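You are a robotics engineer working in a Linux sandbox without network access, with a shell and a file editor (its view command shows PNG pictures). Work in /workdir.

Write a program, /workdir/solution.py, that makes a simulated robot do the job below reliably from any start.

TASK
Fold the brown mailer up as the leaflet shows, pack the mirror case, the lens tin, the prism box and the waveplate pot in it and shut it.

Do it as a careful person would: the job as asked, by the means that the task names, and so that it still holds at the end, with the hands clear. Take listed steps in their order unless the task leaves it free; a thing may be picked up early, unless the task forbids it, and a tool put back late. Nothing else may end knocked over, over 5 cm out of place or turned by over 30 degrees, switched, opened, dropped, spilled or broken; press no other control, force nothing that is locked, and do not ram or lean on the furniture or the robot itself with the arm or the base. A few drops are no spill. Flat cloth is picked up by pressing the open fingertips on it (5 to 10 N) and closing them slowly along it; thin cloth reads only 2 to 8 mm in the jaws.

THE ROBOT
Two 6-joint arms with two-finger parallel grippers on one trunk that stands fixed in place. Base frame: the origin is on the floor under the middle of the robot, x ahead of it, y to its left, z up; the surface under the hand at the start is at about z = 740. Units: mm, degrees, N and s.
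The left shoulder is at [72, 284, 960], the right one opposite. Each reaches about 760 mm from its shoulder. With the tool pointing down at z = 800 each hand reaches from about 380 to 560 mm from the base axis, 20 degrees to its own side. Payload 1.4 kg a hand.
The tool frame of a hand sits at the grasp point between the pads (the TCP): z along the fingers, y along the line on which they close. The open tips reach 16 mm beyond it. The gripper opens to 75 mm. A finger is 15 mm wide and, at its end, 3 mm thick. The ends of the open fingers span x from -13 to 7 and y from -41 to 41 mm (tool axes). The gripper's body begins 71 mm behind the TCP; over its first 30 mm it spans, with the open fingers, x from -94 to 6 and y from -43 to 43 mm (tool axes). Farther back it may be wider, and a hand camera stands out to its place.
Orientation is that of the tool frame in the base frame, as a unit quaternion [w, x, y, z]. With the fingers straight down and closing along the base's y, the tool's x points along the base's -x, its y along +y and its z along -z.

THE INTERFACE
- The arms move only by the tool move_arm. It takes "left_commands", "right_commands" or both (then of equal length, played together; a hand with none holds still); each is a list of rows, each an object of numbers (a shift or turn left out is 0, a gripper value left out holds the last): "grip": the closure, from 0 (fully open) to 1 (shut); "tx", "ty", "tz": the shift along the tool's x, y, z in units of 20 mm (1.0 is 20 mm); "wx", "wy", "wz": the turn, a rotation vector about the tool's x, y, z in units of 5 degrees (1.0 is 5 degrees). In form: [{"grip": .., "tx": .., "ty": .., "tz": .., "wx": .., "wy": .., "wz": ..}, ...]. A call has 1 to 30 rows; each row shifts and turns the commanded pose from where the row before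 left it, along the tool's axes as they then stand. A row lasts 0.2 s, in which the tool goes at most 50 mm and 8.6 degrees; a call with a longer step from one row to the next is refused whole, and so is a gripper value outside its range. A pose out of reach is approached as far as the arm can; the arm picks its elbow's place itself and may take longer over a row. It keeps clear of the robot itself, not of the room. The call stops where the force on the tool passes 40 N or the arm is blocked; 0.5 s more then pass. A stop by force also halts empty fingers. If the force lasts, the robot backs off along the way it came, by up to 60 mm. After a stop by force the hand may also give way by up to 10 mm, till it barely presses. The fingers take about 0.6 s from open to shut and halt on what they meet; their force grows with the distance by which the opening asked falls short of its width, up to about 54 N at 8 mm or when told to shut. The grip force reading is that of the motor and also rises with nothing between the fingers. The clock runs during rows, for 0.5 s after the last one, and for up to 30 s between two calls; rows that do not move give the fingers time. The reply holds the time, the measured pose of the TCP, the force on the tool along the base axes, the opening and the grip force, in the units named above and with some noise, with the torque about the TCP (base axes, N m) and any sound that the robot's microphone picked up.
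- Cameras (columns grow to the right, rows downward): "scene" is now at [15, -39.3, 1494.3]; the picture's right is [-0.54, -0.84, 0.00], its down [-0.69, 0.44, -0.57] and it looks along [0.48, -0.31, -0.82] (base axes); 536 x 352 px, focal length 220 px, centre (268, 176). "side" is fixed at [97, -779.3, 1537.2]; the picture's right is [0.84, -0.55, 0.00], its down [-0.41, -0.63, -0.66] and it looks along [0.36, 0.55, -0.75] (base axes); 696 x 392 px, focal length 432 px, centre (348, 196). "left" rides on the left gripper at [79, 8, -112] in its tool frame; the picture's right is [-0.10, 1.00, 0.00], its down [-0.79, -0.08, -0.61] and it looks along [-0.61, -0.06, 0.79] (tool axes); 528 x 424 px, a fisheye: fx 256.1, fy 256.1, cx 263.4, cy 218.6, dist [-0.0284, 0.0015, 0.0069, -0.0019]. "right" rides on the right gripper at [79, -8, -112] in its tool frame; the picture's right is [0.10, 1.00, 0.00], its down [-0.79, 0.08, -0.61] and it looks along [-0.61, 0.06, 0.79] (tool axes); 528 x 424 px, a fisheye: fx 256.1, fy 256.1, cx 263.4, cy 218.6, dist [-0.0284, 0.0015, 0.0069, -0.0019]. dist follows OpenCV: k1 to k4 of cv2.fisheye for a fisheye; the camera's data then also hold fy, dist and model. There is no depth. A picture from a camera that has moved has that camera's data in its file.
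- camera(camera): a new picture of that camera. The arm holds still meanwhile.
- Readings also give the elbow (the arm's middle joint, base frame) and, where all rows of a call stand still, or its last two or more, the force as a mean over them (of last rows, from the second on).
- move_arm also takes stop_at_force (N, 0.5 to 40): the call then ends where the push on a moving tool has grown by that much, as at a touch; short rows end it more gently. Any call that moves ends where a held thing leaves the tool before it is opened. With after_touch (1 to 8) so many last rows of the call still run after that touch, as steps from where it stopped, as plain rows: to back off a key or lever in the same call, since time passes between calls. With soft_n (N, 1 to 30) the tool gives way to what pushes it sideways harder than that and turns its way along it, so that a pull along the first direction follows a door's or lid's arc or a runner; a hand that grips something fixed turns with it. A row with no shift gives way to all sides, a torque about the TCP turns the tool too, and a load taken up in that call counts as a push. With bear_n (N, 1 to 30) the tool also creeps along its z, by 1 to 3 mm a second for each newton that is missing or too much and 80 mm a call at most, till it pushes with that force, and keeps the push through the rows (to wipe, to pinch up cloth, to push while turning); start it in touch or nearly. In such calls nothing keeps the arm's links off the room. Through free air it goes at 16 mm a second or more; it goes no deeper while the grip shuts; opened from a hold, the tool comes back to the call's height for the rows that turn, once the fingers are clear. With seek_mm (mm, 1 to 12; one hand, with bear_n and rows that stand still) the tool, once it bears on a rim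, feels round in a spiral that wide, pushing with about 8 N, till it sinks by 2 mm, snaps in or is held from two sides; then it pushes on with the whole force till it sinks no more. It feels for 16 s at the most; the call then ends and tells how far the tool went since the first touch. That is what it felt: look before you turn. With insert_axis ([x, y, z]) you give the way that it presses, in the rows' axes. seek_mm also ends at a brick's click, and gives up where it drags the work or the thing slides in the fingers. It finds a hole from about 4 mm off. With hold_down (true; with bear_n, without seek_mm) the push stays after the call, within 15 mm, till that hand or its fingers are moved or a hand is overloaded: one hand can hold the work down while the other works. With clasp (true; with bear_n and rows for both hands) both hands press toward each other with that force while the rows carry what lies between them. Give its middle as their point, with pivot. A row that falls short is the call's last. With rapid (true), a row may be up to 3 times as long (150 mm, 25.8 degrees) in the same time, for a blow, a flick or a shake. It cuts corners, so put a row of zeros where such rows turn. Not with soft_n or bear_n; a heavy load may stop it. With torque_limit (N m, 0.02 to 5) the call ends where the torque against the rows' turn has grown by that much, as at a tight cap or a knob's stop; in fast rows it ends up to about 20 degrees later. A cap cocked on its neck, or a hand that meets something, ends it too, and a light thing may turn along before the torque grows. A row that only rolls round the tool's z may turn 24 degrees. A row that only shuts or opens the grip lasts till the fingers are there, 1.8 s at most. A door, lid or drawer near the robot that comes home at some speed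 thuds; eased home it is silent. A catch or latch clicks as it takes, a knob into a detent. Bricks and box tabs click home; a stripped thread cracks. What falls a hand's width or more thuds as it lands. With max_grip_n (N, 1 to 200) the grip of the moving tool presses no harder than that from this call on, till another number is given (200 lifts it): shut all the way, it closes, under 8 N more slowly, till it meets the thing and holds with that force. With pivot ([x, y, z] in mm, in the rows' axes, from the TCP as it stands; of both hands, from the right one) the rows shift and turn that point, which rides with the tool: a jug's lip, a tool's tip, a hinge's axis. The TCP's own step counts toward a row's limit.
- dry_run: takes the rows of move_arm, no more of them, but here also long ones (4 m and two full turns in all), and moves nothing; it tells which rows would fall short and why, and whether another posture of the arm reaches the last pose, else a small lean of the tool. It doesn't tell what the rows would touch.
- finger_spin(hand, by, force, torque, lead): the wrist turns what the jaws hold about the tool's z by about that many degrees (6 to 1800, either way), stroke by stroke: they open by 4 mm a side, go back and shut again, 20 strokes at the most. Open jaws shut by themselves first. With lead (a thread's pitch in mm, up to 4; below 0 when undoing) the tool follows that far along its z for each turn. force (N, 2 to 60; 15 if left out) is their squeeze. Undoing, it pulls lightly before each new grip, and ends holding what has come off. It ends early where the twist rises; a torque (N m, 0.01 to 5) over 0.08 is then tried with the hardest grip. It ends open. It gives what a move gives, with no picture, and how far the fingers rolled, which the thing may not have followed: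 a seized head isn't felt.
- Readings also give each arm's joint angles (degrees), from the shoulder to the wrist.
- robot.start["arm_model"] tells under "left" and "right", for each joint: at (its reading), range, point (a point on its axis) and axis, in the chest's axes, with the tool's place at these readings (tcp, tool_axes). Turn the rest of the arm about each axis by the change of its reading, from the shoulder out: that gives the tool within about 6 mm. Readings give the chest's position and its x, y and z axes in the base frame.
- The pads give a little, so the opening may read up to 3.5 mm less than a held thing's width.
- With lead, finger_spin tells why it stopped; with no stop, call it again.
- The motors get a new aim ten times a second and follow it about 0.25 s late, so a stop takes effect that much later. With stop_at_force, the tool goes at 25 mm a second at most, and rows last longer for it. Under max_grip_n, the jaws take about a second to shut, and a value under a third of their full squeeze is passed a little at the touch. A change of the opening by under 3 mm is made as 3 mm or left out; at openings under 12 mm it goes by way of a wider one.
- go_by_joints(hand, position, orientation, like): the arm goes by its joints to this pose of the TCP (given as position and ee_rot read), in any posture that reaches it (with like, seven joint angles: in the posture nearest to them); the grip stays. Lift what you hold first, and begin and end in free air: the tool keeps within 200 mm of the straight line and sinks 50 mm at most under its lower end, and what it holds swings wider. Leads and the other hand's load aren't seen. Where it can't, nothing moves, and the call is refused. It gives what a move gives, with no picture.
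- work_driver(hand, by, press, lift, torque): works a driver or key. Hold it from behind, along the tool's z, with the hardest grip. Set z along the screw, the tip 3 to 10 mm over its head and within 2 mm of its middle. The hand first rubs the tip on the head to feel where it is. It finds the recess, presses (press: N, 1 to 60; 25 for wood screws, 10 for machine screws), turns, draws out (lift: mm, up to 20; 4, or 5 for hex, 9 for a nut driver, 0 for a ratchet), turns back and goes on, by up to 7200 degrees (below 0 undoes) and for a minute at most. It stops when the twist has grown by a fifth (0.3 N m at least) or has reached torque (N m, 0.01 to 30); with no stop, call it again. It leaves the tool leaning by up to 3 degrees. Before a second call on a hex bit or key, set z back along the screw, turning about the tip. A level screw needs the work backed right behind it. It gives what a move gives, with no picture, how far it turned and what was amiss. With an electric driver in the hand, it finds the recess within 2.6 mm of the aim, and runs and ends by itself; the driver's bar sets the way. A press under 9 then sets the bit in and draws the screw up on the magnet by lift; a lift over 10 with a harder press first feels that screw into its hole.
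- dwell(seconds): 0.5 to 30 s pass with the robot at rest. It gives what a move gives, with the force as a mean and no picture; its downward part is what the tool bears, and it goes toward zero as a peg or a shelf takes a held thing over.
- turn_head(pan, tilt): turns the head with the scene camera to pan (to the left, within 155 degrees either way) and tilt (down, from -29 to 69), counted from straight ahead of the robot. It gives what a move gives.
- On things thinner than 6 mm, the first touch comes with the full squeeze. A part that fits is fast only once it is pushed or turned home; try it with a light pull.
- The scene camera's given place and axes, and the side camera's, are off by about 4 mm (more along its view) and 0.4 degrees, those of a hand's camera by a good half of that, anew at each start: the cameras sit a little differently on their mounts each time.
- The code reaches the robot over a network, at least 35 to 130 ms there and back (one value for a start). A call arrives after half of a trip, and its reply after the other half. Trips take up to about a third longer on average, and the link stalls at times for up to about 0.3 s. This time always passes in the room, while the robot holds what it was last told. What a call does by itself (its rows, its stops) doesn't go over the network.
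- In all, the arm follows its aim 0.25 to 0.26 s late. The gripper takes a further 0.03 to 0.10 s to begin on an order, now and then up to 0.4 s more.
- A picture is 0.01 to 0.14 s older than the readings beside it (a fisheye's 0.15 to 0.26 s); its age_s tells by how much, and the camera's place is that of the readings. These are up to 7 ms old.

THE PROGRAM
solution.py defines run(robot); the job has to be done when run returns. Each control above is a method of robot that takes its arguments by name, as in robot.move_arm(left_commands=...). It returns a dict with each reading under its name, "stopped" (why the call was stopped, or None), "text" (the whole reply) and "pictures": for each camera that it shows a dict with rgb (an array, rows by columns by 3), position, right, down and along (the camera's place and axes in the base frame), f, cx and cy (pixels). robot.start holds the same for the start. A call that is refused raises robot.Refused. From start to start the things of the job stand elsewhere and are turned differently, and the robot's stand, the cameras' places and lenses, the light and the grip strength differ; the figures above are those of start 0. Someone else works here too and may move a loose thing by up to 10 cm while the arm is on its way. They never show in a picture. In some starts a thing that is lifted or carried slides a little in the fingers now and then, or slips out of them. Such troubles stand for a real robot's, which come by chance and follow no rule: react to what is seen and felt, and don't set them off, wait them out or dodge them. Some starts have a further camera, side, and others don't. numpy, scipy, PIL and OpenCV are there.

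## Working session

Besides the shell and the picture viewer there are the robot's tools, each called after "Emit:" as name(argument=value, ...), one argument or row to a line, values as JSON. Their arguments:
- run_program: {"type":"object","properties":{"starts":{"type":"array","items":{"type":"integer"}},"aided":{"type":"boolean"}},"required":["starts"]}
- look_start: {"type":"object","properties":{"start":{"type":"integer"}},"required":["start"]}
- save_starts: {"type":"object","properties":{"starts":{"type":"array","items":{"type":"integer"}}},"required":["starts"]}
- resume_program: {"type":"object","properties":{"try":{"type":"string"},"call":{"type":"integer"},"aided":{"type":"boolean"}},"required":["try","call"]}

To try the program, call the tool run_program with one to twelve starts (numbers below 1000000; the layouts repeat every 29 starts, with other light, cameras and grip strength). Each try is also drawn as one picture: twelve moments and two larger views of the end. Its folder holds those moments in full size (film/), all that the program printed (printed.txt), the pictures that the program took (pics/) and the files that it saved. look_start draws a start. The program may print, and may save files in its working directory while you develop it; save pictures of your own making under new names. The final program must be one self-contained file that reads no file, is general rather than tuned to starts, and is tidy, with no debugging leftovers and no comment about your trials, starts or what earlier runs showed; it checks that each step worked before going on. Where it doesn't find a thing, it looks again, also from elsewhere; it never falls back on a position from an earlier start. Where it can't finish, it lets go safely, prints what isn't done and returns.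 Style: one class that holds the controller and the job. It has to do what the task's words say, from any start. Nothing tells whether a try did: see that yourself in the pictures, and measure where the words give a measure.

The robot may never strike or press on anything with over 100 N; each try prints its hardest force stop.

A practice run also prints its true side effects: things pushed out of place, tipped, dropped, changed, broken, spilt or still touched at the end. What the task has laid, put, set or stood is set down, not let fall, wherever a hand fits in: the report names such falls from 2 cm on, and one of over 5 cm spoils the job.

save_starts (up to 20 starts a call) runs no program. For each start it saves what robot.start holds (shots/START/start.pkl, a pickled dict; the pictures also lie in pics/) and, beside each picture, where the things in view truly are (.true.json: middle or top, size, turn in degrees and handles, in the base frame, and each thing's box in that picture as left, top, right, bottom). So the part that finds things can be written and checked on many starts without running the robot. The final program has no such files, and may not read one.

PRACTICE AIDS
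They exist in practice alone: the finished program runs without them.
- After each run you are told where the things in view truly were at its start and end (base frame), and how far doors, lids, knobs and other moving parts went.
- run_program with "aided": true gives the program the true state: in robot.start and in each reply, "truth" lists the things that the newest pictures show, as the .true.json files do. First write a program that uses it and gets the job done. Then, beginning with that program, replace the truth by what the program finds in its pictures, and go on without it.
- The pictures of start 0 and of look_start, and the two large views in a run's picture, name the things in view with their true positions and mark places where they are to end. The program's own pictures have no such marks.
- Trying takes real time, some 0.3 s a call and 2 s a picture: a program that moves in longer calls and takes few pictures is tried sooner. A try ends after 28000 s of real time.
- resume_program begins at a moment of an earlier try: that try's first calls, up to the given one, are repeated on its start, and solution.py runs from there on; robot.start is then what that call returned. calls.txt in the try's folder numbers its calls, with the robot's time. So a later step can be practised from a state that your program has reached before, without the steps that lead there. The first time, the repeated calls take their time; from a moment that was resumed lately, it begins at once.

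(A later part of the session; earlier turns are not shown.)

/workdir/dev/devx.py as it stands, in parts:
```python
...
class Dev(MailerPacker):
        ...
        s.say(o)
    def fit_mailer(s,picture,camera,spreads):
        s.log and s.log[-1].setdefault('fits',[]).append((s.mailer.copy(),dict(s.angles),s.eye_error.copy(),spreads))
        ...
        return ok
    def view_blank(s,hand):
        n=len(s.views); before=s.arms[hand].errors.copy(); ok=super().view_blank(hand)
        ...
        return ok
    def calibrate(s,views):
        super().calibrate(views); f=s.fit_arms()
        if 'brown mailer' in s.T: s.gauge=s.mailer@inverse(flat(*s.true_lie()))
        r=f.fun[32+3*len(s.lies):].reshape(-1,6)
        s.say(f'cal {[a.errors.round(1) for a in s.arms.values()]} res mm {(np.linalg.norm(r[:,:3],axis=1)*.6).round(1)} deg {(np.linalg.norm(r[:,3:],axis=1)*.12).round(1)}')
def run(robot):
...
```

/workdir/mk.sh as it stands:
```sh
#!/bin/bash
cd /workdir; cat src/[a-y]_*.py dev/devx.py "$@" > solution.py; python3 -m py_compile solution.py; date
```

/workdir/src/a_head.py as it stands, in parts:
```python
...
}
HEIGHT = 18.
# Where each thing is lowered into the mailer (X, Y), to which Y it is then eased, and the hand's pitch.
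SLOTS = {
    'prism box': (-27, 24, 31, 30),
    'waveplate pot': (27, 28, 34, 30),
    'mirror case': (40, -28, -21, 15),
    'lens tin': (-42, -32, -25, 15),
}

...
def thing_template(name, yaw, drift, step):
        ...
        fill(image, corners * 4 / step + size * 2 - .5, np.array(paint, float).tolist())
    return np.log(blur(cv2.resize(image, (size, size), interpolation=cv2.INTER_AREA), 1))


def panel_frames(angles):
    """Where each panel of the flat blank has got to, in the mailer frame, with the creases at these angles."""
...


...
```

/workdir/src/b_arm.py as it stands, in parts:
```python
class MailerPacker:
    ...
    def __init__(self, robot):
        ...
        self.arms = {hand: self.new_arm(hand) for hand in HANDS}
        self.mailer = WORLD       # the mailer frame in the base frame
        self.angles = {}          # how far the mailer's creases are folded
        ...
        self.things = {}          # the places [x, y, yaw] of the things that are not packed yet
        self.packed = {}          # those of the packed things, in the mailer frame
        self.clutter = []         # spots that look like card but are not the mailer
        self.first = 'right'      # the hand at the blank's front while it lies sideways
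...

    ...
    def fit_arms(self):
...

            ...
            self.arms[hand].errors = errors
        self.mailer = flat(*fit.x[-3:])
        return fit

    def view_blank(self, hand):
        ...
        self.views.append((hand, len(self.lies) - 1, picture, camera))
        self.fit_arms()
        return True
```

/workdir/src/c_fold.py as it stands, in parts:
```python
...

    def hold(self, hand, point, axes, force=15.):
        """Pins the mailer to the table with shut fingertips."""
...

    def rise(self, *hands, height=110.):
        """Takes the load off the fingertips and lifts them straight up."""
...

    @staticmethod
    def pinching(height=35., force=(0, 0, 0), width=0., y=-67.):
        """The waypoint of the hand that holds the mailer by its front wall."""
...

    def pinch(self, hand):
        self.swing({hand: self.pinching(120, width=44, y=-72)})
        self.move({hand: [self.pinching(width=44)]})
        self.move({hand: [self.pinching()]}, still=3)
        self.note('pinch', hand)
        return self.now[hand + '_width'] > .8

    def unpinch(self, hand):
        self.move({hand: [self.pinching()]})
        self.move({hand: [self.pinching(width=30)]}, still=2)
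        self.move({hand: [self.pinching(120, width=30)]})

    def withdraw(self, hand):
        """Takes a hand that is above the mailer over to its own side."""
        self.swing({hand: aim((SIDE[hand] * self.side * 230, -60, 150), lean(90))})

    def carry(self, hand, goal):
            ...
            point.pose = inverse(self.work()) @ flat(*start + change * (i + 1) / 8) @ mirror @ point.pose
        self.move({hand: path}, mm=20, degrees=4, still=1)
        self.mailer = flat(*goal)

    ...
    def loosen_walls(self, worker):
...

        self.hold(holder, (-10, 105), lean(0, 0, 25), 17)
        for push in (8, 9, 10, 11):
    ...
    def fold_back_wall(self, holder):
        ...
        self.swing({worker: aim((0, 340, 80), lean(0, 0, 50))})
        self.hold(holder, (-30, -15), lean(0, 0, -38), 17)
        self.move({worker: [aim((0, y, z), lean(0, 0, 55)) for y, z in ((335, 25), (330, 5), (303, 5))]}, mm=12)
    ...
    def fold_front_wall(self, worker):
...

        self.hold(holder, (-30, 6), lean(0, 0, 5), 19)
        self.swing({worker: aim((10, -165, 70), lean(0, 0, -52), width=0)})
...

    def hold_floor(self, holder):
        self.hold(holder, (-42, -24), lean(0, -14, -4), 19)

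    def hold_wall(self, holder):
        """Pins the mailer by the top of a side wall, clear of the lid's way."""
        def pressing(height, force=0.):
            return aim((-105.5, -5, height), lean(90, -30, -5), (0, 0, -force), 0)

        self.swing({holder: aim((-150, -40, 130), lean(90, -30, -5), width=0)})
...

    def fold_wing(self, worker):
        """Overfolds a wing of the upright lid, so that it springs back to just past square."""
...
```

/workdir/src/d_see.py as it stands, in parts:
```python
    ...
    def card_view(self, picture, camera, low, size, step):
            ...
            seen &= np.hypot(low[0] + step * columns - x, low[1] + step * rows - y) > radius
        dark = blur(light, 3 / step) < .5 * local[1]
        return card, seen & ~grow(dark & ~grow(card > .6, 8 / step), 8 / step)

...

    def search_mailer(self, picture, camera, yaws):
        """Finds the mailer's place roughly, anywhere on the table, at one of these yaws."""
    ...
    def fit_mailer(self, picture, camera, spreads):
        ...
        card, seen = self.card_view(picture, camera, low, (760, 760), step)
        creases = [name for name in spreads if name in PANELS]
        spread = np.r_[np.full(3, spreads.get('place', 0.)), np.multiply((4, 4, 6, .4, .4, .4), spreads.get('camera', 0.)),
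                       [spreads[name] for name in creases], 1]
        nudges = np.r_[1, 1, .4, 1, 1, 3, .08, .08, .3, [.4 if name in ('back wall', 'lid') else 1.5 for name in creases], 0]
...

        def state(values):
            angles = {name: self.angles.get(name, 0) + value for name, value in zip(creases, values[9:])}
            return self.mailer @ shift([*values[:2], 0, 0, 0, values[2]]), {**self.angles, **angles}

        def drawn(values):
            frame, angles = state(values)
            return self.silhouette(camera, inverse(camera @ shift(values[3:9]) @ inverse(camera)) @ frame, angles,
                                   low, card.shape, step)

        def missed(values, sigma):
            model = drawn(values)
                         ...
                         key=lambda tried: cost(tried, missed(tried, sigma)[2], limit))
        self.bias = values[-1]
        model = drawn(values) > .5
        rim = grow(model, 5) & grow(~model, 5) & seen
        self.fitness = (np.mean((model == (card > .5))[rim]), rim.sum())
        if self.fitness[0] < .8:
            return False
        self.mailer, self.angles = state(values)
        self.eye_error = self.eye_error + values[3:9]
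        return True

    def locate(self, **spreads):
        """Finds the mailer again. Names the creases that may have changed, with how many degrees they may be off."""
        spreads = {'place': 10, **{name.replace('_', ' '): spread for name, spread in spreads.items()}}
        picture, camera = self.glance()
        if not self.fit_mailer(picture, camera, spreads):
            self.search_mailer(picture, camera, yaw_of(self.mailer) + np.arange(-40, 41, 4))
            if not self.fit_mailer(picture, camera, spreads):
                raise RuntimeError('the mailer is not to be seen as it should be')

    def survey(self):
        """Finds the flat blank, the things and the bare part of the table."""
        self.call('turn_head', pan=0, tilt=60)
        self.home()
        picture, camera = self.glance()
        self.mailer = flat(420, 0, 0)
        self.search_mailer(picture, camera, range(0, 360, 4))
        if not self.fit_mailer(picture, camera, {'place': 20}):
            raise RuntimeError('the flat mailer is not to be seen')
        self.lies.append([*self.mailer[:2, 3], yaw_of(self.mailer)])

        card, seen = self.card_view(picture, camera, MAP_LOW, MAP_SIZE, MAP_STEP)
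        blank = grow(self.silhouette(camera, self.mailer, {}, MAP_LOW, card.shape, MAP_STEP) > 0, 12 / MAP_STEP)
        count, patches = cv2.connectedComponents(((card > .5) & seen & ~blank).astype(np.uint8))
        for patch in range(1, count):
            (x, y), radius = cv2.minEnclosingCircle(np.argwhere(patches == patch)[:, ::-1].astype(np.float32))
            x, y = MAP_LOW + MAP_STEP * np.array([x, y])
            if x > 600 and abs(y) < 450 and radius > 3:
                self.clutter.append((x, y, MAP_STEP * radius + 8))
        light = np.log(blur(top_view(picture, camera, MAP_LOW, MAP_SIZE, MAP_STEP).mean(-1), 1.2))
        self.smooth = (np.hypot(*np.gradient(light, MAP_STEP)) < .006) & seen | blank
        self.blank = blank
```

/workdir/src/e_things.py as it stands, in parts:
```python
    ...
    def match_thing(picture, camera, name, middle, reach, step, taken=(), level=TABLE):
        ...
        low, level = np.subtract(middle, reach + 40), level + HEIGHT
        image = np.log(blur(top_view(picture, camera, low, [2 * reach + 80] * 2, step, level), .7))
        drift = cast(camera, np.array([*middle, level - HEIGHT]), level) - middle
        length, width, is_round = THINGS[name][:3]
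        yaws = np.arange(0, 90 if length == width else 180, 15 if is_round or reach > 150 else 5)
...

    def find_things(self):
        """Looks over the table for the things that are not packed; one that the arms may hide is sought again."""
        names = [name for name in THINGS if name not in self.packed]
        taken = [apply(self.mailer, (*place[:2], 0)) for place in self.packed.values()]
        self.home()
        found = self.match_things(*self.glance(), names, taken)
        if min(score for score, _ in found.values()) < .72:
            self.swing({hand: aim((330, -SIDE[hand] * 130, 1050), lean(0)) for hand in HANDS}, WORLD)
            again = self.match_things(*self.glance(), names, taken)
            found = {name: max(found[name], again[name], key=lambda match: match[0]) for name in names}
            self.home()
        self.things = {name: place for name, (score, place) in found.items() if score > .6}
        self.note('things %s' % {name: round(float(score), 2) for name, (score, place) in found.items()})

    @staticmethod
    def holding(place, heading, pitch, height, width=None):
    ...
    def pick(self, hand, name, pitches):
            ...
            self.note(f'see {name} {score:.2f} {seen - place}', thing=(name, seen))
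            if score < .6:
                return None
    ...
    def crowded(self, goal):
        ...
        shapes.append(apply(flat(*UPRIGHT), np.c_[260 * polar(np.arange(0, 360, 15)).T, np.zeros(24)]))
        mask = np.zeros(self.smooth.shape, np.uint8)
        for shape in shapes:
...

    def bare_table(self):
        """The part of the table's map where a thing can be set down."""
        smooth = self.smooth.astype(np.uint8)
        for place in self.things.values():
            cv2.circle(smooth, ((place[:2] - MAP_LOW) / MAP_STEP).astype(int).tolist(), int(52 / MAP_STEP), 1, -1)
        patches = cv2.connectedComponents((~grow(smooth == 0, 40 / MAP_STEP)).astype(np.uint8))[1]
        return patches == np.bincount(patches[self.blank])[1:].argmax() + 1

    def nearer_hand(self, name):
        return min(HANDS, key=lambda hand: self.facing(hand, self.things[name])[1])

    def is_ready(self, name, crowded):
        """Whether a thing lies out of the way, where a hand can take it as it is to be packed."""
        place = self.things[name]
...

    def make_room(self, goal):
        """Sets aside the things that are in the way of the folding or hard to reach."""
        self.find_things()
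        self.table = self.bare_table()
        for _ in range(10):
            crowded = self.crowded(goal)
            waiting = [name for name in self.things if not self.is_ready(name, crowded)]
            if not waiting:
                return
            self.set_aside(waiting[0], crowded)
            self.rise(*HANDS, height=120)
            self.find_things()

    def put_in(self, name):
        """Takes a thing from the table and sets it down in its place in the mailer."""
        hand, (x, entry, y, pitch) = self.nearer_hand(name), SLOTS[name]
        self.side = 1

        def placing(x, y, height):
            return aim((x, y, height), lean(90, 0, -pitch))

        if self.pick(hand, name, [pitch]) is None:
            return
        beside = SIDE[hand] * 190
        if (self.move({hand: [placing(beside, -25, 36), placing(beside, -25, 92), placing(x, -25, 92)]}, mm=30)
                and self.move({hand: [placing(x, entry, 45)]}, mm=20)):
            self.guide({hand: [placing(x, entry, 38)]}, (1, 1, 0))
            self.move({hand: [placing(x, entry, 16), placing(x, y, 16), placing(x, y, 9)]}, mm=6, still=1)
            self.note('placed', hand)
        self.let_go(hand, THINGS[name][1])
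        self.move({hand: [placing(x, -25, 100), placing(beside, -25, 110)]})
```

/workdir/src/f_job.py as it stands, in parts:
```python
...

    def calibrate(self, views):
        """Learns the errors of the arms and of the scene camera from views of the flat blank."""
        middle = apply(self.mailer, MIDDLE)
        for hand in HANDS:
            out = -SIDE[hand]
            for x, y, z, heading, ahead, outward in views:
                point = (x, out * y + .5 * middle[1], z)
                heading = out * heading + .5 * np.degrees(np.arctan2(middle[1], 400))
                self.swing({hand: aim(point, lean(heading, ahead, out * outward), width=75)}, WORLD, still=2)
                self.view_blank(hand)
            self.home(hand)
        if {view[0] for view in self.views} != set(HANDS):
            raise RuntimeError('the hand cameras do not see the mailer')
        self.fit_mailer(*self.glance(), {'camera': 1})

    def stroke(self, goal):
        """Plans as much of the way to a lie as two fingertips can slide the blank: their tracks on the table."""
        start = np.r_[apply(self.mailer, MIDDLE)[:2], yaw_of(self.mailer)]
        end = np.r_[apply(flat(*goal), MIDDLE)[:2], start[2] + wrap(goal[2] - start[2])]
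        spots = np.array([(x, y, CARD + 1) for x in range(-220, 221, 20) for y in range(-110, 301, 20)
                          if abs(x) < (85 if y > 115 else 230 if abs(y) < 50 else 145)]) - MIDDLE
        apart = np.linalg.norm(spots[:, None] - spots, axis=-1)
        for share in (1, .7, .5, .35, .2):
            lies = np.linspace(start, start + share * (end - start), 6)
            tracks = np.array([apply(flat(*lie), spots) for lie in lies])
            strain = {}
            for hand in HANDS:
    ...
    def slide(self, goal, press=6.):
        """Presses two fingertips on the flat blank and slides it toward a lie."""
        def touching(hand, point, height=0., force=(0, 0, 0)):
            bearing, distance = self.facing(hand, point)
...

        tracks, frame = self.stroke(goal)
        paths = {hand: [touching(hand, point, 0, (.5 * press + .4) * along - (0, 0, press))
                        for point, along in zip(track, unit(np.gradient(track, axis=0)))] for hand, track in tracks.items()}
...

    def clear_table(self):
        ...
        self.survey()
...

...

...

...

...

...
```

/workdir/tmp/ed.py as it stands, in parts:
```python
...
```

View /workdir/tmp/a.png

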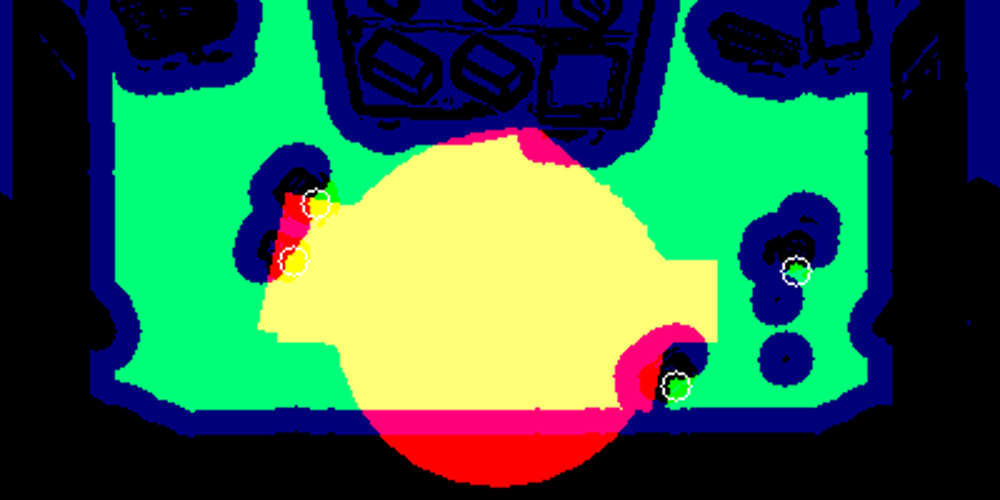

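```bash
cd /workdir && cat > tmp/m1.py <<'E'
exec(open('/workdir/tmp/lay.py').read().split("if __name__")[0])
def closeups(runs):
    out=[]
    for r in runs:
        L=load(r); s=blank()
        for i,e in enumerate(L):
            for c,p in e['reply'].get('pictures',{}).items():
                if e['name']=='camera' and c in HANDS and e['things']:
                    s.now=e['now']; s.arms[c].errors=e['errors'][c]; s.resync(c); cam=s.tool(c)@p['mount']@shift(e['errors'][c][10:])
                    tip=apply(s.tool(c),(0,0,TIP)); n=min(e['things'],key=lambda n:np.hypot(*(e['things'][n][:2]-tip[:2])))
                    if np.hypot(*(e['things'][n][:2]-tip[:2]))<20: out.append((p,cam,n,e['things'][n]))
    return out
if __name__=='__main__':
    s=blank()
    for p,cam,n,pl in closeups([last(int(k)) for k in sys.argv[1:]]):
        sc,seen=s.match_thing(p,cam,n,pl[:2],30,1.); fs=max(s.match_thing(p,cam,n,pl[:2]+d,15,1.)[0] for d in ((0,70),(0,-70),(60,0)))
        print(n,'%.2f'%sc,seen-pl,'false %.2f'%fs,'as others',['%.2f'%s.match_thing(p,cam,o,pl[:2],10,1.)[0] for o in THINGS if o!=n])
    lo=[]
    for st in range(0,29,2):
        S=start(st); T=truth(st); p=S['pictures']['scene']; cam=camera_pose(p); F=s.match_things(p,cam,list(THINGS))
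        lo.append(' '.join(f"{F[n][0]:.2f}"+('' if n in T and np.hypot(*(F[n][1][:2]-T[n]['centre'][:2]))<20 else 'x') for n in THINGS))
    print(' | '.join(lo))
E
python3 tmp/m1.py -4 -1; python3 - <<'E'
exec(open('/workdir/tmp/ed.py').read())
sub('src/d_see.py' if False else 'src/e_things.py',"""        image = np.log(blur(top_view(picture, camera, low, [2 * reach + 80] * 2, step, level), .7))
""","""        image = np.log(blur(top_view(picture, camera, low, [2 * reach + 80] * 2, step, level), .7))
        image -= blur(image, SHADE / step)
""")
sub('src/a_head.py',"""    return np.log(blur(cv2.resize(image, (size, size), interpolation=cv2.INTER_AREA), 1))""","""    image = np.log(blur(cv2.resize(image, (size, size), interpolation=cv2.INTER_AREA), 1))
    return image - blur(image, SHADE / step)""")
sub('src/a_head.py',"HEIGHT = 18.\n","HEIGHT = 18.\nSHADE = 9.                # what changes more slowly than over this length is taken for shade\n")
E
python3 tmp/m1.py -4 -1
```

```text
mirror case 0.82 [ 2.2 -0.3  0.5] false 0.34 as others ['0.36', '0.59', '0.64']
mirror case 0.83 [0.7 0.1 0.3] false 0.26 as others ['0.36', '0.58', '0.64']
lens tin 0.74 [ 1.3  1.  -1.2] false 0.55 as others ['0.35', '0.71', '0.38']
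prism box 0.79 [ 1.3 -2.2  0. ] false 0.38 as others ['0.41', '0.34', '0.47']
prism box 0.72 [ 1.  -0.8  1.1] false 0.49 as others ['0.42', '0.26', '0.44']
waveplate pot 0.44 [ 1.9 -1.8 -1. ] false 0.18 as others ['0.11', '0.14', '0.31']
mirror case 0.79 [ 1.3 -0.4 -0.8] false 0.28 as others ['0.33', '0.62', '0.65']
lens tin 0.72 [0.1 0.3 1.1] false 0.36 as others ['0.35', '0.71', '0.39']
0.85 0.50x 0.87 0.85 | 0.89 0.56x 0.85 0.87 | 0.89 0.91 0.90 0.88 | 0.86 0.55x 0.84 0.87 | 0.68x 0.86 0.87 0.72x | 0.87 0.49x 0.88 0.62x | 0.85 0.40x 0.85 0.78 | 0.88 0.91 0.87 0.91 | 0.88 0.46x 0.63x 0.79 | 0.85 0.58x 0.88 0.82 | 0.86 0.85 0.88 0.90 | 0.88 0.51x 0.80 0.90 | 0.86 0.92 0.70x 0.87 | 0.88 0.87 0.64x 0.61x | 0.76 0.91 0.86 0.65x
mirror case 0.81 [ 2.2 -0.2  0.3] false 0.22 as others ['0.29', '0.39', '0.45']
mirror case 0.81 [0.7 0.1 0.3] false 0.23 as others ['0.29', '0.40', '0.46']
lens tin 0.63 [ 1.6  1.  -1.7] false 0.31 as others ['0.36', '0.55', '0.31']
prism box 0.77 [ 1.2 -2.1  0.4] false 0.31 as others ['0.35', '0.27', '0.41']
prism box 0.75 [ 0.9 -0.8  1.2] false 0.23 as others ['0.36', '0.26', '0.40']
waveplate pot 0.79 [ 3.1 -1.9 -1.2] false 0.20 as others ['0.34', '0.40', '0.65']
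mirror case 0.80 [ 1.4 -0.4 -0.6] false 0.29 as others ['0.26', '0.39', '0.44']
lens tin 0.67 [0.5 0.3 1.4] false 0.27 as others ['0.34', '0.60', '0.33']
0.78 0.40x 0.85 0.84 | 0.82 0.50x 0.84 0.80 | 0.84 0.87 0.86 0.78 | 0.79 0.48x 0.83 0.79 | 0.51x 0.81 0.84 0.64 | 0.80 0.34x 0.79 0.34x | 0.75 0.43x 0.72 0.71 | 0.77 0.92 0.84 0.89 | 0.82 0.42x 0.35x 0.68 | 0.79 0.56 0.83 0.69 | 0.83 0.78 0.84 0.85 | 0.82 0.34x 0.73 0.84 | 0.83 0.89 0.69 0.77 | 0.80 0.83 0.35x 0.51 | 0.77 0.87 0.84 0.40x
```

```bash
cd /workdir && python3 tmp/f.py 266 302 305 365
```

```text
(no output)
```

View /workdir/tmp/a.png

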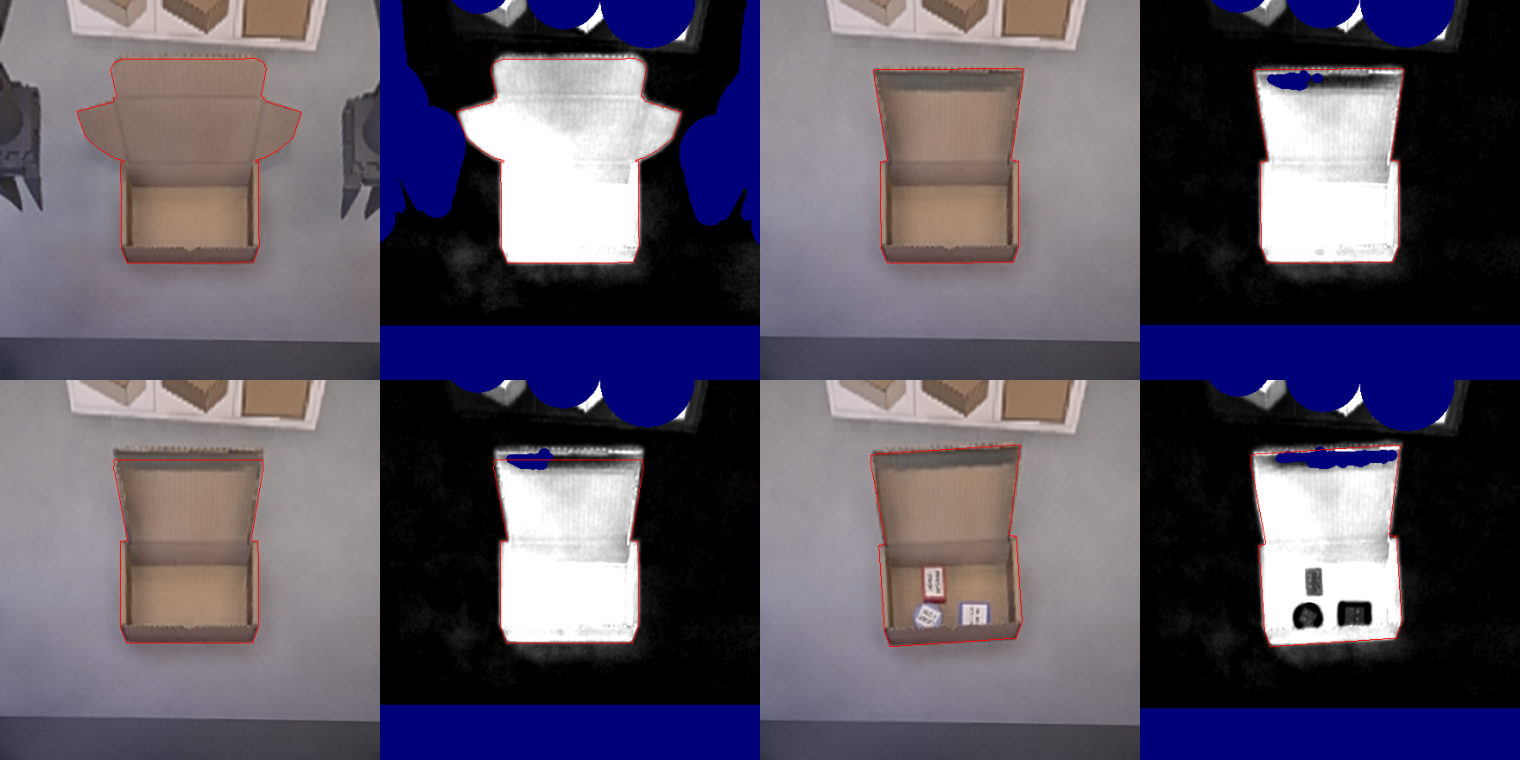

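```bash
cd /workdir && cat > tmp/t.py <<'E'
exec(open('/workdir/tmp/lib.py').read())
L=load(); s=blank()
for e in L:
    if e['call'] in (304,322,347,365):
        p=e['reply']['pictures']['scene']; cam=camera_pose(p)@shift(e['eye']); M=e['mailer']
        for n in THINGS:
            sc,pl=s.match_thing(p,cam,n,M[:2,3],60,1.5,level=TABLE+3); print(e['call'],n,'%.2f'%sc,apply(inverse(M),(*pl[:2],0))[:2],end=' | ')
        print()
E
python3 tmp/t.py
```

```text
304 prism box 0.47 [-56.2 -46.2] | 304 waveplate pot 0.27 [ -0.7 -30.6] | 304 mirror case 0.34 [ 48.6 -25. ] | 304 lens tin 0.29 [ 16.  -43.7] | 
322 prism box 0.80 [-27.3  29. ] | 322 waveplate pot 0.38 [-27.1  21.1] | 322 mirror case 0.33 [ 34.8 -24.1] | 322 lens tin 0.48 [-27.   22.7] | 
347 prism box 0.79 [-25.8  33.1] | 347 waveplate pot 0.50 [ 42.6 -21.8] | 347 mirror case 0.45 [ 42.7 -17.3] | 347 lens tin 0.53 [-25.   26.9] | 
365 prism box 0.75 [-28.   28.3] | 365 waveplate pot 0.48 [ 38.  -30.5] | 365 mirror case 0.44 [ 37.9 -25.8] | 365 lens tin 0.54 [-27.6  22. ] | 
```

```bash
cd /workdir && python3 - <<'E'
exec(open('/workdir/tmp/ed.py').read())
between('src/a_head.py',"SLOTS = {","}\n\n# Cut","""SLOTS = {
    'prism box': (-26, 23, 29, 35),
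    'waveplate pot': (26, 27, 33, 35),
    'mirror case': (33, -26, -23, 19),
    'lens tin': (-34, -28, -26, 19),
""")
# ---- seeing
sub('src/d_see.py',"""        dark = blur(light, 3 / step) < .5 * local[1]
        return card, seen & ~grow(dark & ~grow(card > .6, 8 / step), 8 / step)""","""        dark = blur(light, 2 / step) < .66 * local[1]
        return card, seen & ~grow(dark & ~grow(card > .6, 3 / step), 3 / step)""")
between('src/d_see.py',"    def search_mailer","        creases = [","""    def search_mailer(self, picture, camera, angles, yaws):
        \"\"\"The mailer's rough frame, anywhere on the table, at one of these yaws.\"\"\"
        low, step = np.array([-200., -900.]), 6.
        card, seen = self.card_view(picture, camera, low, (1300, 1800), step)
        evidence, middle, best = ((2 * card - 1) * seen).astype(np.float32), apply(self.mailer, MIDDLE)[:2], []
        for yaw in yaws:
            frame = flat(*middle, yaw) @ pose(np.negative(MIDDLE))
            template = self.silhouette(camera, frame, angles, middle - 390, (130, 130), step)
            _, score, _, corner = cv2.minMaxLoc(cv2.matchTemplate(evidence, template, cv2.TM_CCORR))
            best.append((score, *(frame[:2, 3] + low + np.multiply(corner, step) + 390 - middle), yaw))
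        return flat(*max(best)[1:])

    def fit_mailer(self, picture, camera, mailer, angles, spreads):
        \"\"\"Fits the mailer's silhouette from a frame and angles on. spreads names what may change: creases,
        'place' or the 'camera'. The result tells how much of the outline agrees with the card that is seen.
        \"\"\"
        step, low = 2., mailer[:2, 3] + 40 * mailer[:2, 1] - 380
        card, seen = self.card_view(picture, camera, low, (760, 760), step)
""")
between('src/d_see.py',"        def state(values):","        def missed(","""        def state(values):
            changed = {name: angles.get(name, 0) + value for name, value in zip(creases, values[9:])}
            return mailer @ shift([*values[:2], 0, 0, 0, values[2]]), {**angles, **changed}

        def drawn(values):
            frame, folds = state(values)
            return self.silhouette(camera, inverse(camera @ shift(values[3:9]) @ inverse(camera)) @ frame, folds,
                                   low, card.shape, step)

""")
between('src/d_see.py',"        self.bias = values[-1]",None,'''        model = drawn(values) > .5
        wrong = (model != (card > .5)) & seen
        rim = grow(model, 5) & grow(~model, 5) & seen
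        return SimpleNamespace(state=state(values), eye=values[3:9], agrees=1 - wrong[rim].mean(), wrong=wrong.sum())

    def locate(self, *outcomes, **spreads):
        """Finds the mailer again, and tells whether it lies where it did.

        The outcomes are sets of angles that its creases may have by now. The spreads name the
        creases to be measured, with how many degrees they may be off those.
        """
        spreads = {'place': 10, **creases(**spreads)}
        guesses = [{**self.angles, **outcome} for outcome in outcomes or [{}]]
        for _ in range(2):
            picture, camera = self.glance()
            fits = [self.fit_mailer(picture, camera, self.mailer, angles, spreads) for angles in guesses]
            if max(fit.agrees for fit in fits) < .86:
                yaws = yaw_of(self.mailer) + np.arange(-40, 41, 4)
                fits += [self.fit_mailer(picture, camera, self.search_mailer(picture, camera, angles, yaws), angles, spreads)
                         for angles in guesses]
            fit = min(fits, key=lambda fit: fit.wrong)
            self.report(fits, fit, spreads)
            if fit.agrees > .76:
                change = inverse(self.mailer) @ fit.state[0]
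                self.mailer, self.angles = fit.state
                return np.hypot(*change[:2, 3]) < 14 and abs(yaw_of(change)) < 5
        raise RuntimeError('the mailer is not to be seen as it should be')

    def survey(self):
        """Finds the flat blank, and what else on the table looks like card."""
        self.call('turn_head', pan=0, tilt=60)
        self.home()
        picture, camera = self.glance()
        self.mailer = self.search_mailer(picture, camera, {}, range(0, 360, 4))
        self.locate(place=20)
        card, seen = self.card_view(picture, camera, MAP_LOW, MAP_SIZE, MAP_STEP)
        blank = grow(self.silhouette(camera, self.mailer, {}, MAP_LOW, card.shape, MAP_STEP) > 0, 12 / MAP_STEP)
        count, patches = cv2.connectedComponents(((card > .5) & seen & ~blank).astype(np.uint8))
        for patch in range(1, count):
            (x, y), radius = cv2.minEnclosingCircle(np.argwhere(patches == patch)[:, ::-1].astype(np.float32))
            x, y = MAP_LOW + MAP_STEP * np.array([x, y])
            if x > 600 and abs(y) < 450 and radius > 3:
                self.clutter.append((x, y, MAP_STEP * radius + 8))
''')
sub('src/d_see.py',"creases = [name","measured = [name"); sub('src/d_see.py',"in creases]","in measured]",0); sub('src/d_see.py',"in creases],","in measured],") if "in creases]," in open('src/d_see.py').read() else None
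sub('src/d_see.py',"zip(creases, ","zip(measured, ")
sub('src/a_head.py',"def panel_frames",'''def creases(**values):
    """Values by the names of the panels."""
    return {name.replace('_', ' '): value for name, value in values.items()}


def panel_frames''')
sub('src/b_arm.py',"self.mailer = WORLD       # the mailer frame in the base frame","self.mailer = flat(420, 0, 0)   # the mailer frame in the base frame")
# ---- things
between('src/e_things.py',"    def find_things","    @staticmethod\n    def holding",'''    def find_things(self):
        """Looks over the table for the things that are not packed; one that the arms may hide is sought again."""
        names = [name for name in THINGS if name not in self.packed]
        taken = apply(self.mailer, [(x, y, 0) for x in range(-75, 76, 30) for y in range(-45, 46, 30)] * bool(self.angles))
        self.home()
        found = self.match_things(*self.glance(), names, taken)
        if min(score for score, _ in found.values()) < .62:
            self.swing({hand: aim((250, -SIDE[hand] * 230, 1000), lean(SIDE[hand] * 20, -15)) for hand in HANDS}, WORLD)
            again = self.match_things(*self.glance(), names, taken)
            found = {name: max(found[name], again[name], key=lambda match: match[0]) for name in names}
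            self.home()
        self.things = {name: place for name, (score, place) in found.items() if score > .55}
        self.note('things %s' % [round(float(score), 2) for name, (score, place) in found.items()])

''')
sub('src/e_things.py',"""        taken = apply(self.mailer, [(x, y, 0) for x in range(-75, 76, 30) for y in range(-45, 46, 30)] * bool(self.angles))
""","""        taken = apply(self.mailer, [(x, y, 0) for x in range(-75, 76, 30) for y in range(-45, 46, 30)]) if self.angles else []
""")
sub('src/e_things.py',"if score < .6:","if score < .48:")
sub('src/e_things.py',"mask = np.zeros(self.smooth.shape, np.uint8)","mask = np.zeros(self.table.shape, np.uint8)")
between('src/e_things.py',"    def bare_table","    def nearer_hand",'''    def bare_table(self):
        """The part of the table's map where a thing can be set down."""
        picture, camera = self.glance()
        light = np.log(blur(top_view(picture, camera, MAP_LOW, MAP_SIZE, MAP_STEP).mean(-1), 1.5))
        blank = grow(self.silhouette(camera, self.mailer, {}, MAP_LOW, light.shape, MAP_STEP) > 0, 20 / MAP_STEP)
        rough = (np.hypot(*np.gradient(light, MAP_STEP)) > .006).astype(np.uint8)
        rough = cv2.morphologyEx(rough, cv2.MORPH_OPEN, np.ones((2, 2), np.uint8)) | self.hidden(camera, MAP_LOW, light.shape, MAP_STEP)
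        for place in self.things.values():
            cv2.circle(rough, ((place[:2] - MAP_LOW) / MAP_STEP).astype(int).tolist(), int(64 / MAP_STEP), 0, -1)
        patches = cv2.connectedComponents((~grow((rough > 0) & ~blank, 40 / MAP_STEP)).astype(np.uint8))[1]
        return patches == np.bincount(patches[blank])[1:].argmax() + 1

''')
between('src/e_things.py',"    def make_room",None,'''    def make_room(self, goal):
        """Sets aside the things that are in the way of the folding or hard to reach."""
        for _ in range(12):
            crowded = self.crowded(goal)
            waiting = [name for name in self.things if not self.is_ready(name, crowded)]
            if not waiting:
                return
            self.set_aside(waiting[0], crowded)
            self.find_things()
        raise RuntimeError(f'the {waiting[0]} is still in the way')

    def put_in(self, name):
        """Takes a thing from the table and sets it down in its place in the mailer. Tells whether it got there."""
        hand, (x, entry, y, pitch) = self.nearer_hand(name), SLOTS[name]
        self.side, beside = 1, SIDE[hand] * 190

        def placing(x, y, height):
            return aim((x, y, height), lean(90, 0, -pitch))

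        if self.pick(hand, name, [pitch]) is None:
            return False
        placed = (self.move({hand: [placing(beside, -25, 36)]}, mm=30) and self.holds(hand, name)
                  and self.move({hand: [placing(beside, -25, 92), placing(x, -25, 92), placing(x, entry, 45)]}, mm=25))
        if placed:
            self.guide({hand: [placing(x, entry, 38)]}, (1, 1, 0))
            self.move({hand: [placing(x, entry, 16), placing(x, y, 16), placing(x, y, 9)]}, mm=6, still=1)
            self.note('placed', hand)
            placed = self.holds(hand, name)
        self.let_go(hand, THINGS[name][1])
        if abs(self.tip(hand)[0]) < 150:
            self.move({hand: [placing(self.tip(hand)[0], -25, 100), placing(beside, -25, 110)]})
        return placed
''')
# ---- folding
between('src/c_fold.py',"    def hold(self","    def rise",'''    def hold(self, hand, point, axes, force, **spreads):
        """Pins the mailer to the table with shut fingertips, and looks whether it still lies as it did."""
        for _ in range(3):
            self.swing({hand: aim((*point[:2], 125), axes, width=0)})
            self.move({hand: [aim(np.add(point, (0, 0, 12)), axes)]})
            self.move({hand: [aim(point, axes), aim(point, axes, (0, 0, -force))]}, mm=5)
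            if self.locate(place=6, **spreads) and abs(self.miss(hand)[2]) < 10:
                return
            self.rise(hand, height=125)
        raise RuntimeError('the mailer cannot be held down')

''')
sub('src/c_fold.py',"self.hold(holder, (-10, 105), lean(0, 0, 25), 17)","self.hold(holder, (-10, 105, 5), lean(0, 0, 25), 17)")
sub('src/c_fold.py',"self.hold(holder, (-30, -15), lean(0, 0, -38), 17)","self.hold(holder, (-30, -15, 5), lean(0, 0, -38), 17, front_wall=10, back_wall=8)")
sub('src/c_fold.py',"self.hold(holder, (-30, 6), lean(0, 0, 5), 19)","self.hold(holder, (-30, 6, 5), lean(0, 0, 5), 19, back_wall=3)")
between('src/c_fold.py',"    def hold_floor","    def fold_wing",'''    def hold_wall(self, holder):
        """Pins the mailer by the top of a side wall, clear of the lid's way."""
        self.hold(holder, (-105.5, -5, 68), lean(90, -30, -5), 26, lid=2)

''')
between('src/c_fold.py',"    def pinch(self","    def unpinch",'''    def pinch(self, hand):
        """Takes the front wall between the fingers and presses it down. Tells whether the wall is in them."""
        self.swing({hand: self.pinching(120, width=44, y=-72)})
        self.move({hand: [self.pinching(width=44)]})
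        self.move({hand: [self.pinching()]}, still=3)
        self.note('pinch', hand)
        if .8 < self.now[hand + '_width'] < 4.5 and abs(self.miss(hand)[2]) < 10:
            self.move({hand: [self.pinching(force=(0, 0, -15))]})
            if self.locate(place=4, back_wall=3, front_wall=2):
                return True
        self.unpinch(hand)
        self.locate(back_wall=5, front_wall=3)
        return False

''')
# ---- job
between('src/f_job.py',"    def calibrate","    def stroke",'''    def calibrate(self, views):
        """Learns the errors of the arms and of the scene camera from views of the flat blank. Tells whether it did."""
        self.lies.append([*self.mailer[:2, 3], yaw_of(self.mailer)])
        middle, known = apply(self.mailer, MIDDLE), len(self.views)
        start = self.mailer
        for hand in HANDS:
            out = -SIDE[hand]
            for x, y, z, heading, ahead, outward in views:
                point = (x, out * y + .5 * middle[1], z)
                heading = out * heading + .5 * np.degrees(np.arctan2(middle[1], 400))
                self.swing({hand: aim(point, lean(heading, ahead, out * outward), width=75)}, WORLD, still=2)
                self.view_blank(hand)
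            self.home(hand)
        self.mailer = start
        self.locate()
        stayed = np.abs(self.mailer - start)[:2, 3].max() < 4 and abs(yaw_of(inverse(start) @ self.mailer)) < 1
        worked = stayed and all(sum(view[0] == hand for view in self.views[known:]) > 1 for hand in HANDS)
        if not worked:
            del self.views[known:]
        self.fit_arms()
        if worked:
            self.mailer = flat(*self.lies[-1])
            self.eye_error += self.fit_mailer(*self.glance(), self.mailer, {}, {'camera': 1}).eye
        return worked

''')
between('src/f_job.py',"    def clear_table",None,'''    def clear_table(self):
        """Finds the flat blank, chooses to which side its lid is to point and clears the room for that."""
        self.survey()
        self.insist('the hand cameras do not see the mailer', self.calibrate, FIRST_VIEWS)
        self.first = min(HANDS, key=lambda hand: abs(wrap(SIDEWAYS[hand][2] - yaw_of(self.mailer))))
        self.find_things()
        self.table = self.bare_table()
        self.make_room(SIDEWAYS[self.first])

    def lay_out(self):
        """Slides the blank to the table's middle, with its lid to one side."""
        self.locate(place=25)
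        self.insist('the mailer does not slide to the middle', self.slide, SIDEWAYS[self.first], tries=9)
        self.insist('the hand cameras do not see the mailer', self.calibrate, SECOND_VIEWS)

    # ------------------------------------------------------------------ the job

    @staticmethod
    def insist(trouble, step, *arguments, tries=3):
        """Repeats a step till it tells that it has worked."""
        if not any(step(*arguments) for _ in range(tries)):
            raise RuntimeError(trouble)

    def take_hold(self, worker):
        """Pins the mailer by its front wall with the other hand, for this hand to work on its side."""
        if self.holder != OTHER[worker]:
            self.release()
            worker, holder = self.assign(worker)
            self.locate(back_wall=5, front_wall=3, lid=2)
            self.insist('the front wall does not come between the fingers', self.pinch, holder)
            self.holder = holder

    def release(self):
        if self.holder:
            self.unpinch(self.holder)
            self.withdraw(self.holder)
            self.holder = None

    def loosened(self):
        self.loosen_walls(self.first)
        self.locate(creases(front_wall=30, back_wall=0), creases(front_wall=0, back_wall=0), front_wall=15)
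        return self.angles['front wall'] > 16

    def back_wall_stands(self):
        self.fold_back_wall(self.first)
        self.locate(*[creases(back_wall=angle, left_back_ear=-angle / 9, right_back_ear=-angle / 9) for angle in (86, 50, 8)],
                    front_wall=5, back_wall=10, lid=3)
        return self.angles['back wall'] > 78

    def front_wall_stands(self):
        self.fold_front_wall(self.first)
        self.home()
        self.locate(*[creases(front_wall=angle, left_front_ear=-angle / 9, right_front_ear=-angle / 9) for angle in (87, 20)],
                    front_wall=10, back_wall=5, lid=2)
        return self.angles['front wall'] > 74

    def loosen(self):
        self.insist('the front wall does not come off the table', self.loosened)

    def stand_back_wall(self):
        self.insist('the back wall does not stand', self.back_wall_stands)

    def stand_front_wall(self):
        self.insist('the front wall does not stand', self.front_wall_stands)

    def turn_mailer(self):
        self.take_hold(self.first)
        self.carry(self.holder, UPRIGHT + (10, 0, 0))
        self.locate(place=6, back_wall=8, front_wall=2)

    def tuck_ears(self):
        for worker in (self.first, OTHER[self.first]):
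            self.take_hold(worker)
            self.fold_ears(worker)
            self.angles.update({f'{worker} front ear': 90, f'{worker} back ear': 90})

    def side_is_raised(self, worker):
        self.take_hold(worker)
        self.raise_side(worker, self.holder)
        self.locate(*[{f'{worker} outer wall': angle} for angle in (40, 0)], place=6, back_wall=3, **{f'{worker} outer wall': 8})
        return self.angles[f'{worker} outer wall'] > 26

    def back_wall_is_square(self, worker):
        self.square_back_wall(worker)
        self.locate(creases(back_wall=88), {}, place=4, back_wall=5)
        return self.angles['back wall'] > 85

    def raise_sides(self):
        for worker in (OTHER[self.first], self.first):
            self.insist(f'the {worker} side does not rise', self.side_is_raised, worker)
        self.insist('the back wall does not stay upright', self.back_wall_is_square, worker)

    def side_is_locked(self, worker):
        self.take_hold(worker)
        self.heard = ''
        self.roll_side(worker)
        self.withdraw(worker)
        if 'click' in self.heard:
            self.angles.update({f'{worker} outer wall': 90, f'{worker} wall top': 85, f'{worker} inner wall': 95,
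                                'back wall': 89, 'front wall': 90})
        return 'click' in self.heard

    def roll_first(self):
        self.insist('a side wall does not click home', self.side_is_locked, self.first, tries=1)

    def roll_second(self):
        self.insist('a side wall does not click home', self.side_is_locked, OTHER[self.first], tries=1)
        self.locate(place=6, lid=3)
        self.carry(self.holder, UPRIGHT)
        self.release()
        self.locate(lid=4, left_wing=5, right_wing=5)

    def wing_is_folded(self, worker):
        worker, holder = self.assign(worker)
        self.hold(holder, (-42, -24, 5), lean(0, -14, -4), 19, lid=2)
        self.fold_wing(worker)
        self.rise(holder, height=130)
        self.withdraw(holder)
        self.locate(*[{f'{worker} wing': angle} for angle in (102, 60, 5)], lid=4, **{f'{worker} wing': 10})
        return self.angles[f'{worker} wing'] > 94

    def fold_wings(self):
        for worker in (self.first, OTHER[self.first]):
            self.insist(f'the {worker} wing does not stay folded', self.wing_is_folded, worker)

    def flap_is_folded(self):
        worker, holder = self.assign(OTHER[self.first])
        self.hold_wall(holder)
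        self.fold_tuck(worker)
        self.rise(holder, height=130)
        self.home()
        self.locate(creases(lid=-15, tuck_flap=55), {}, lid=6, tuck_flap=10)
        return self.angles['tuck flap'] > 35

    def fold_flap(self):
        self.insist('the tuck flap does not stay folded', self.flap_is_folded, tries=2)

    def is_packed(self, name):
        self.find_things()
        self.locate(lid=2, tuck_flap=3)
        if name in self.things and self.put_in(name):
            self.packed.append(name)
            del self.things[name]
            self.note('packed', thing=(name, apply(self.mailer, (SLOTS[name][0], SLOTS[name][2], 0))))
        return name in self.packed

    def pack(self):
        for name in SLOTS:
            self.insist(f'the {name} is not packed', self.is_packed, name, tries=5)
        self.home()
        self.locate(lid=3, tuck_flap=3, left_wing=6, right_wing=6)

    def is_shut(self):
        worker, holder = self.assign('left')
        self.hold_wall(holder)
        self.shut_lid(worker)
        self.press_lid(worker)
        self.rise(holder, height=130)
        self.home()
        self.locate(creases(lid=90, tuck_flap=90), creases(lid=45, tuck_flap=60), {}, lid=8, tuck_flap=5)
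        return self.angles['lid'] > 84

    def shut(self):
        self.insist('the lid does not stay shut', self.is_shut, tries=2)

    def steps(self):
        return [self.clear_table, self.lay_out, self.loosen, self.stand_back_wall, self.stand_front_wall, self.turn_mailer,
                self.tuck_ears, self.raise_sides, self.roll_first, self.roll_second, self.fold_wings, self.fold_flap,
                self.pack, self.shut]
''')
sub('src/f_job.py','''        """Presses two fingertips on the flat blank and slides it toward a lie."""
''','''        """Presses two fingertips on the flat blank and slides it toward a lie. Tells whether it has got there."""
        def arrived():
            return np.hypot(*self.mailer[:2, 3] - goal[:2]) < 14 and abs(wrap(goal[2] - yaw_of(self.mailer))) < 4.5

''')
sub('src/f_job.py',"        tracks, frame = self.stroke(goal)\n","        if arrived():\n            return True\n        tracks, frame = self.stroke(goal)\n")
sub('src/f_job.py',"        self.home()\n        self.locate(place=25)\n","        self.home()\n        self.locate(place=25)\n        return arrived()\n")
sub('src/c_fold.py',"""        self.move({hand: path}, mm=20, degrees=4, still=1)
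        self.mailer = flat(*goal)""","""        self.move({hand: [self.pinching()] + path}, mm=20, degrees=4, still=1)
        self.mailer = flat(*goal)
        self.move({hand: [self.pinching(force=(0, 0, -15))]})""")
sub('src/b_arm.py',"        self.packed = {}          # those of the packed things, in the mailer frame\n","        self.packed = []\n")
sub('src/b_arm.py',"""        self.mailer = flat(*fit.x[-3:])
        return fit""","""        self.placed = flat(*fit.x[-3:])
        return fit""")
sub('src/b_arm.py',"""        self.fit_arms()
        return True""","""        self.fit_arms()
        self.mailer = self.placed
        return True""")
sub('src/f_job.py',"self.mailer = flat(*self.lies[-1])","self.mailer = self.placed")
between('dev/devx.py',"    def fit_mailer","    def view_blank",'''    def report(s,fits,fit,spreads):
        s.log and s.log[-1].setdefault('fits',[]).append((s.mailer.copy(),dict(s.angles),s.eye_error.copy(),spreads,fit.state))
        A=s.ang(); old=s.mailer; s.mailer=fit.state[0]
        s.note(f'  fit {fit.agrees:.2f}'+(' w'+'/'.join(str(f.wrong) for f in fits) if len(fits)>1 else '')+''.join(f" {v}~{fit.state[1].get(k,0):.0f}"+(f"({A[v]:.0f})" if v in A else '') for k,v in ((k.replace('lid wing','wing'),v) for k,v in SHORT.items()) if k in spreads)); s.mailer=old
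''')
between('dev/devx.py',"    def calibrate","def run",'''    def calibrate(s,views):
        ok=super().calibrate(views); f=s.fit_arms(); r=f.fun[32+3*len(s.lies):].reshape(-1,6)
        if 'brown mailer' in s.T: s.gauge=s.mailer@inverse(flat(*s.true_lie()))
        s.say(f'cal {ok} {[a.errors[:6].round(1) for a in s.arms.values()]} eye {s.eye_error} gauge {(s.mailer[:2,3]-s.true_lie()[:2]).round() if "brown mailer" in s.T else ""} res mm {(np.linalg.norm(r[:,:3],axis=1)*.6).round(1)}'); return ok
''')
E
sed -i 's/    def locate(s,\*\*k): pass/    def locate(s,*o,**k):\n        s.angles.update(o[0] if o else {}); return True/' tmp/dry.py; grep -n "measured\|creases" src/d_see.py; python3 tmp/dry.py | tr '\n' ';'; ./mk.sh dev/full.py
```

```text
59:        """Fits the mailer's silhouette from a frame and angles on. spreads names what may change: creases,
64:        measured = [name for name in spreads if name in PANELS]
66:                       [spreads[name] for name in measured], 1]
67:        nudges = np.r_[1, 1, .4, 1, 1, 3, .08, .08, .3, [.4 if name in ('back wall', 'lid') else 1.5 for name in measured], 0]
71:            changed = {name: angles.get(name, 0) + value for name, value in zip(measured, values[9:])}
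106:        The outcomes are sets of angles that its creases may have by now. The spreads name the
107:        creases to be measured, with how many degrees they may be off those.
109:        spreads = {'place': 10, **creases(**spreads)}
loosen 18;stand_back_wall 30;stand_front_wall 40;turn_mailer 46;tuck_ears 72;raise_sides 96;roll_first 107;roll_second 132;fold_wings 153;fold_flap 165;pack 165;    165 hold swing right gap 5 wanted 2 lifts (0, 0);shut 185;left time 2.153251886367798;loosen 18;stand_back_wall 30;stand_front_wall 40;turn_mailer 46;tuck_ears 72;raise_sides 96;roll_first 107;roll_second 132;fold_wings 153;fold_flap 165;pack 165;    165 hold swing right gap 5 wanted 2 lifts (0, 0);shut 185;right time 2.2145919799804688;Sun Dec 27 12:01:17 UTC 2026
```

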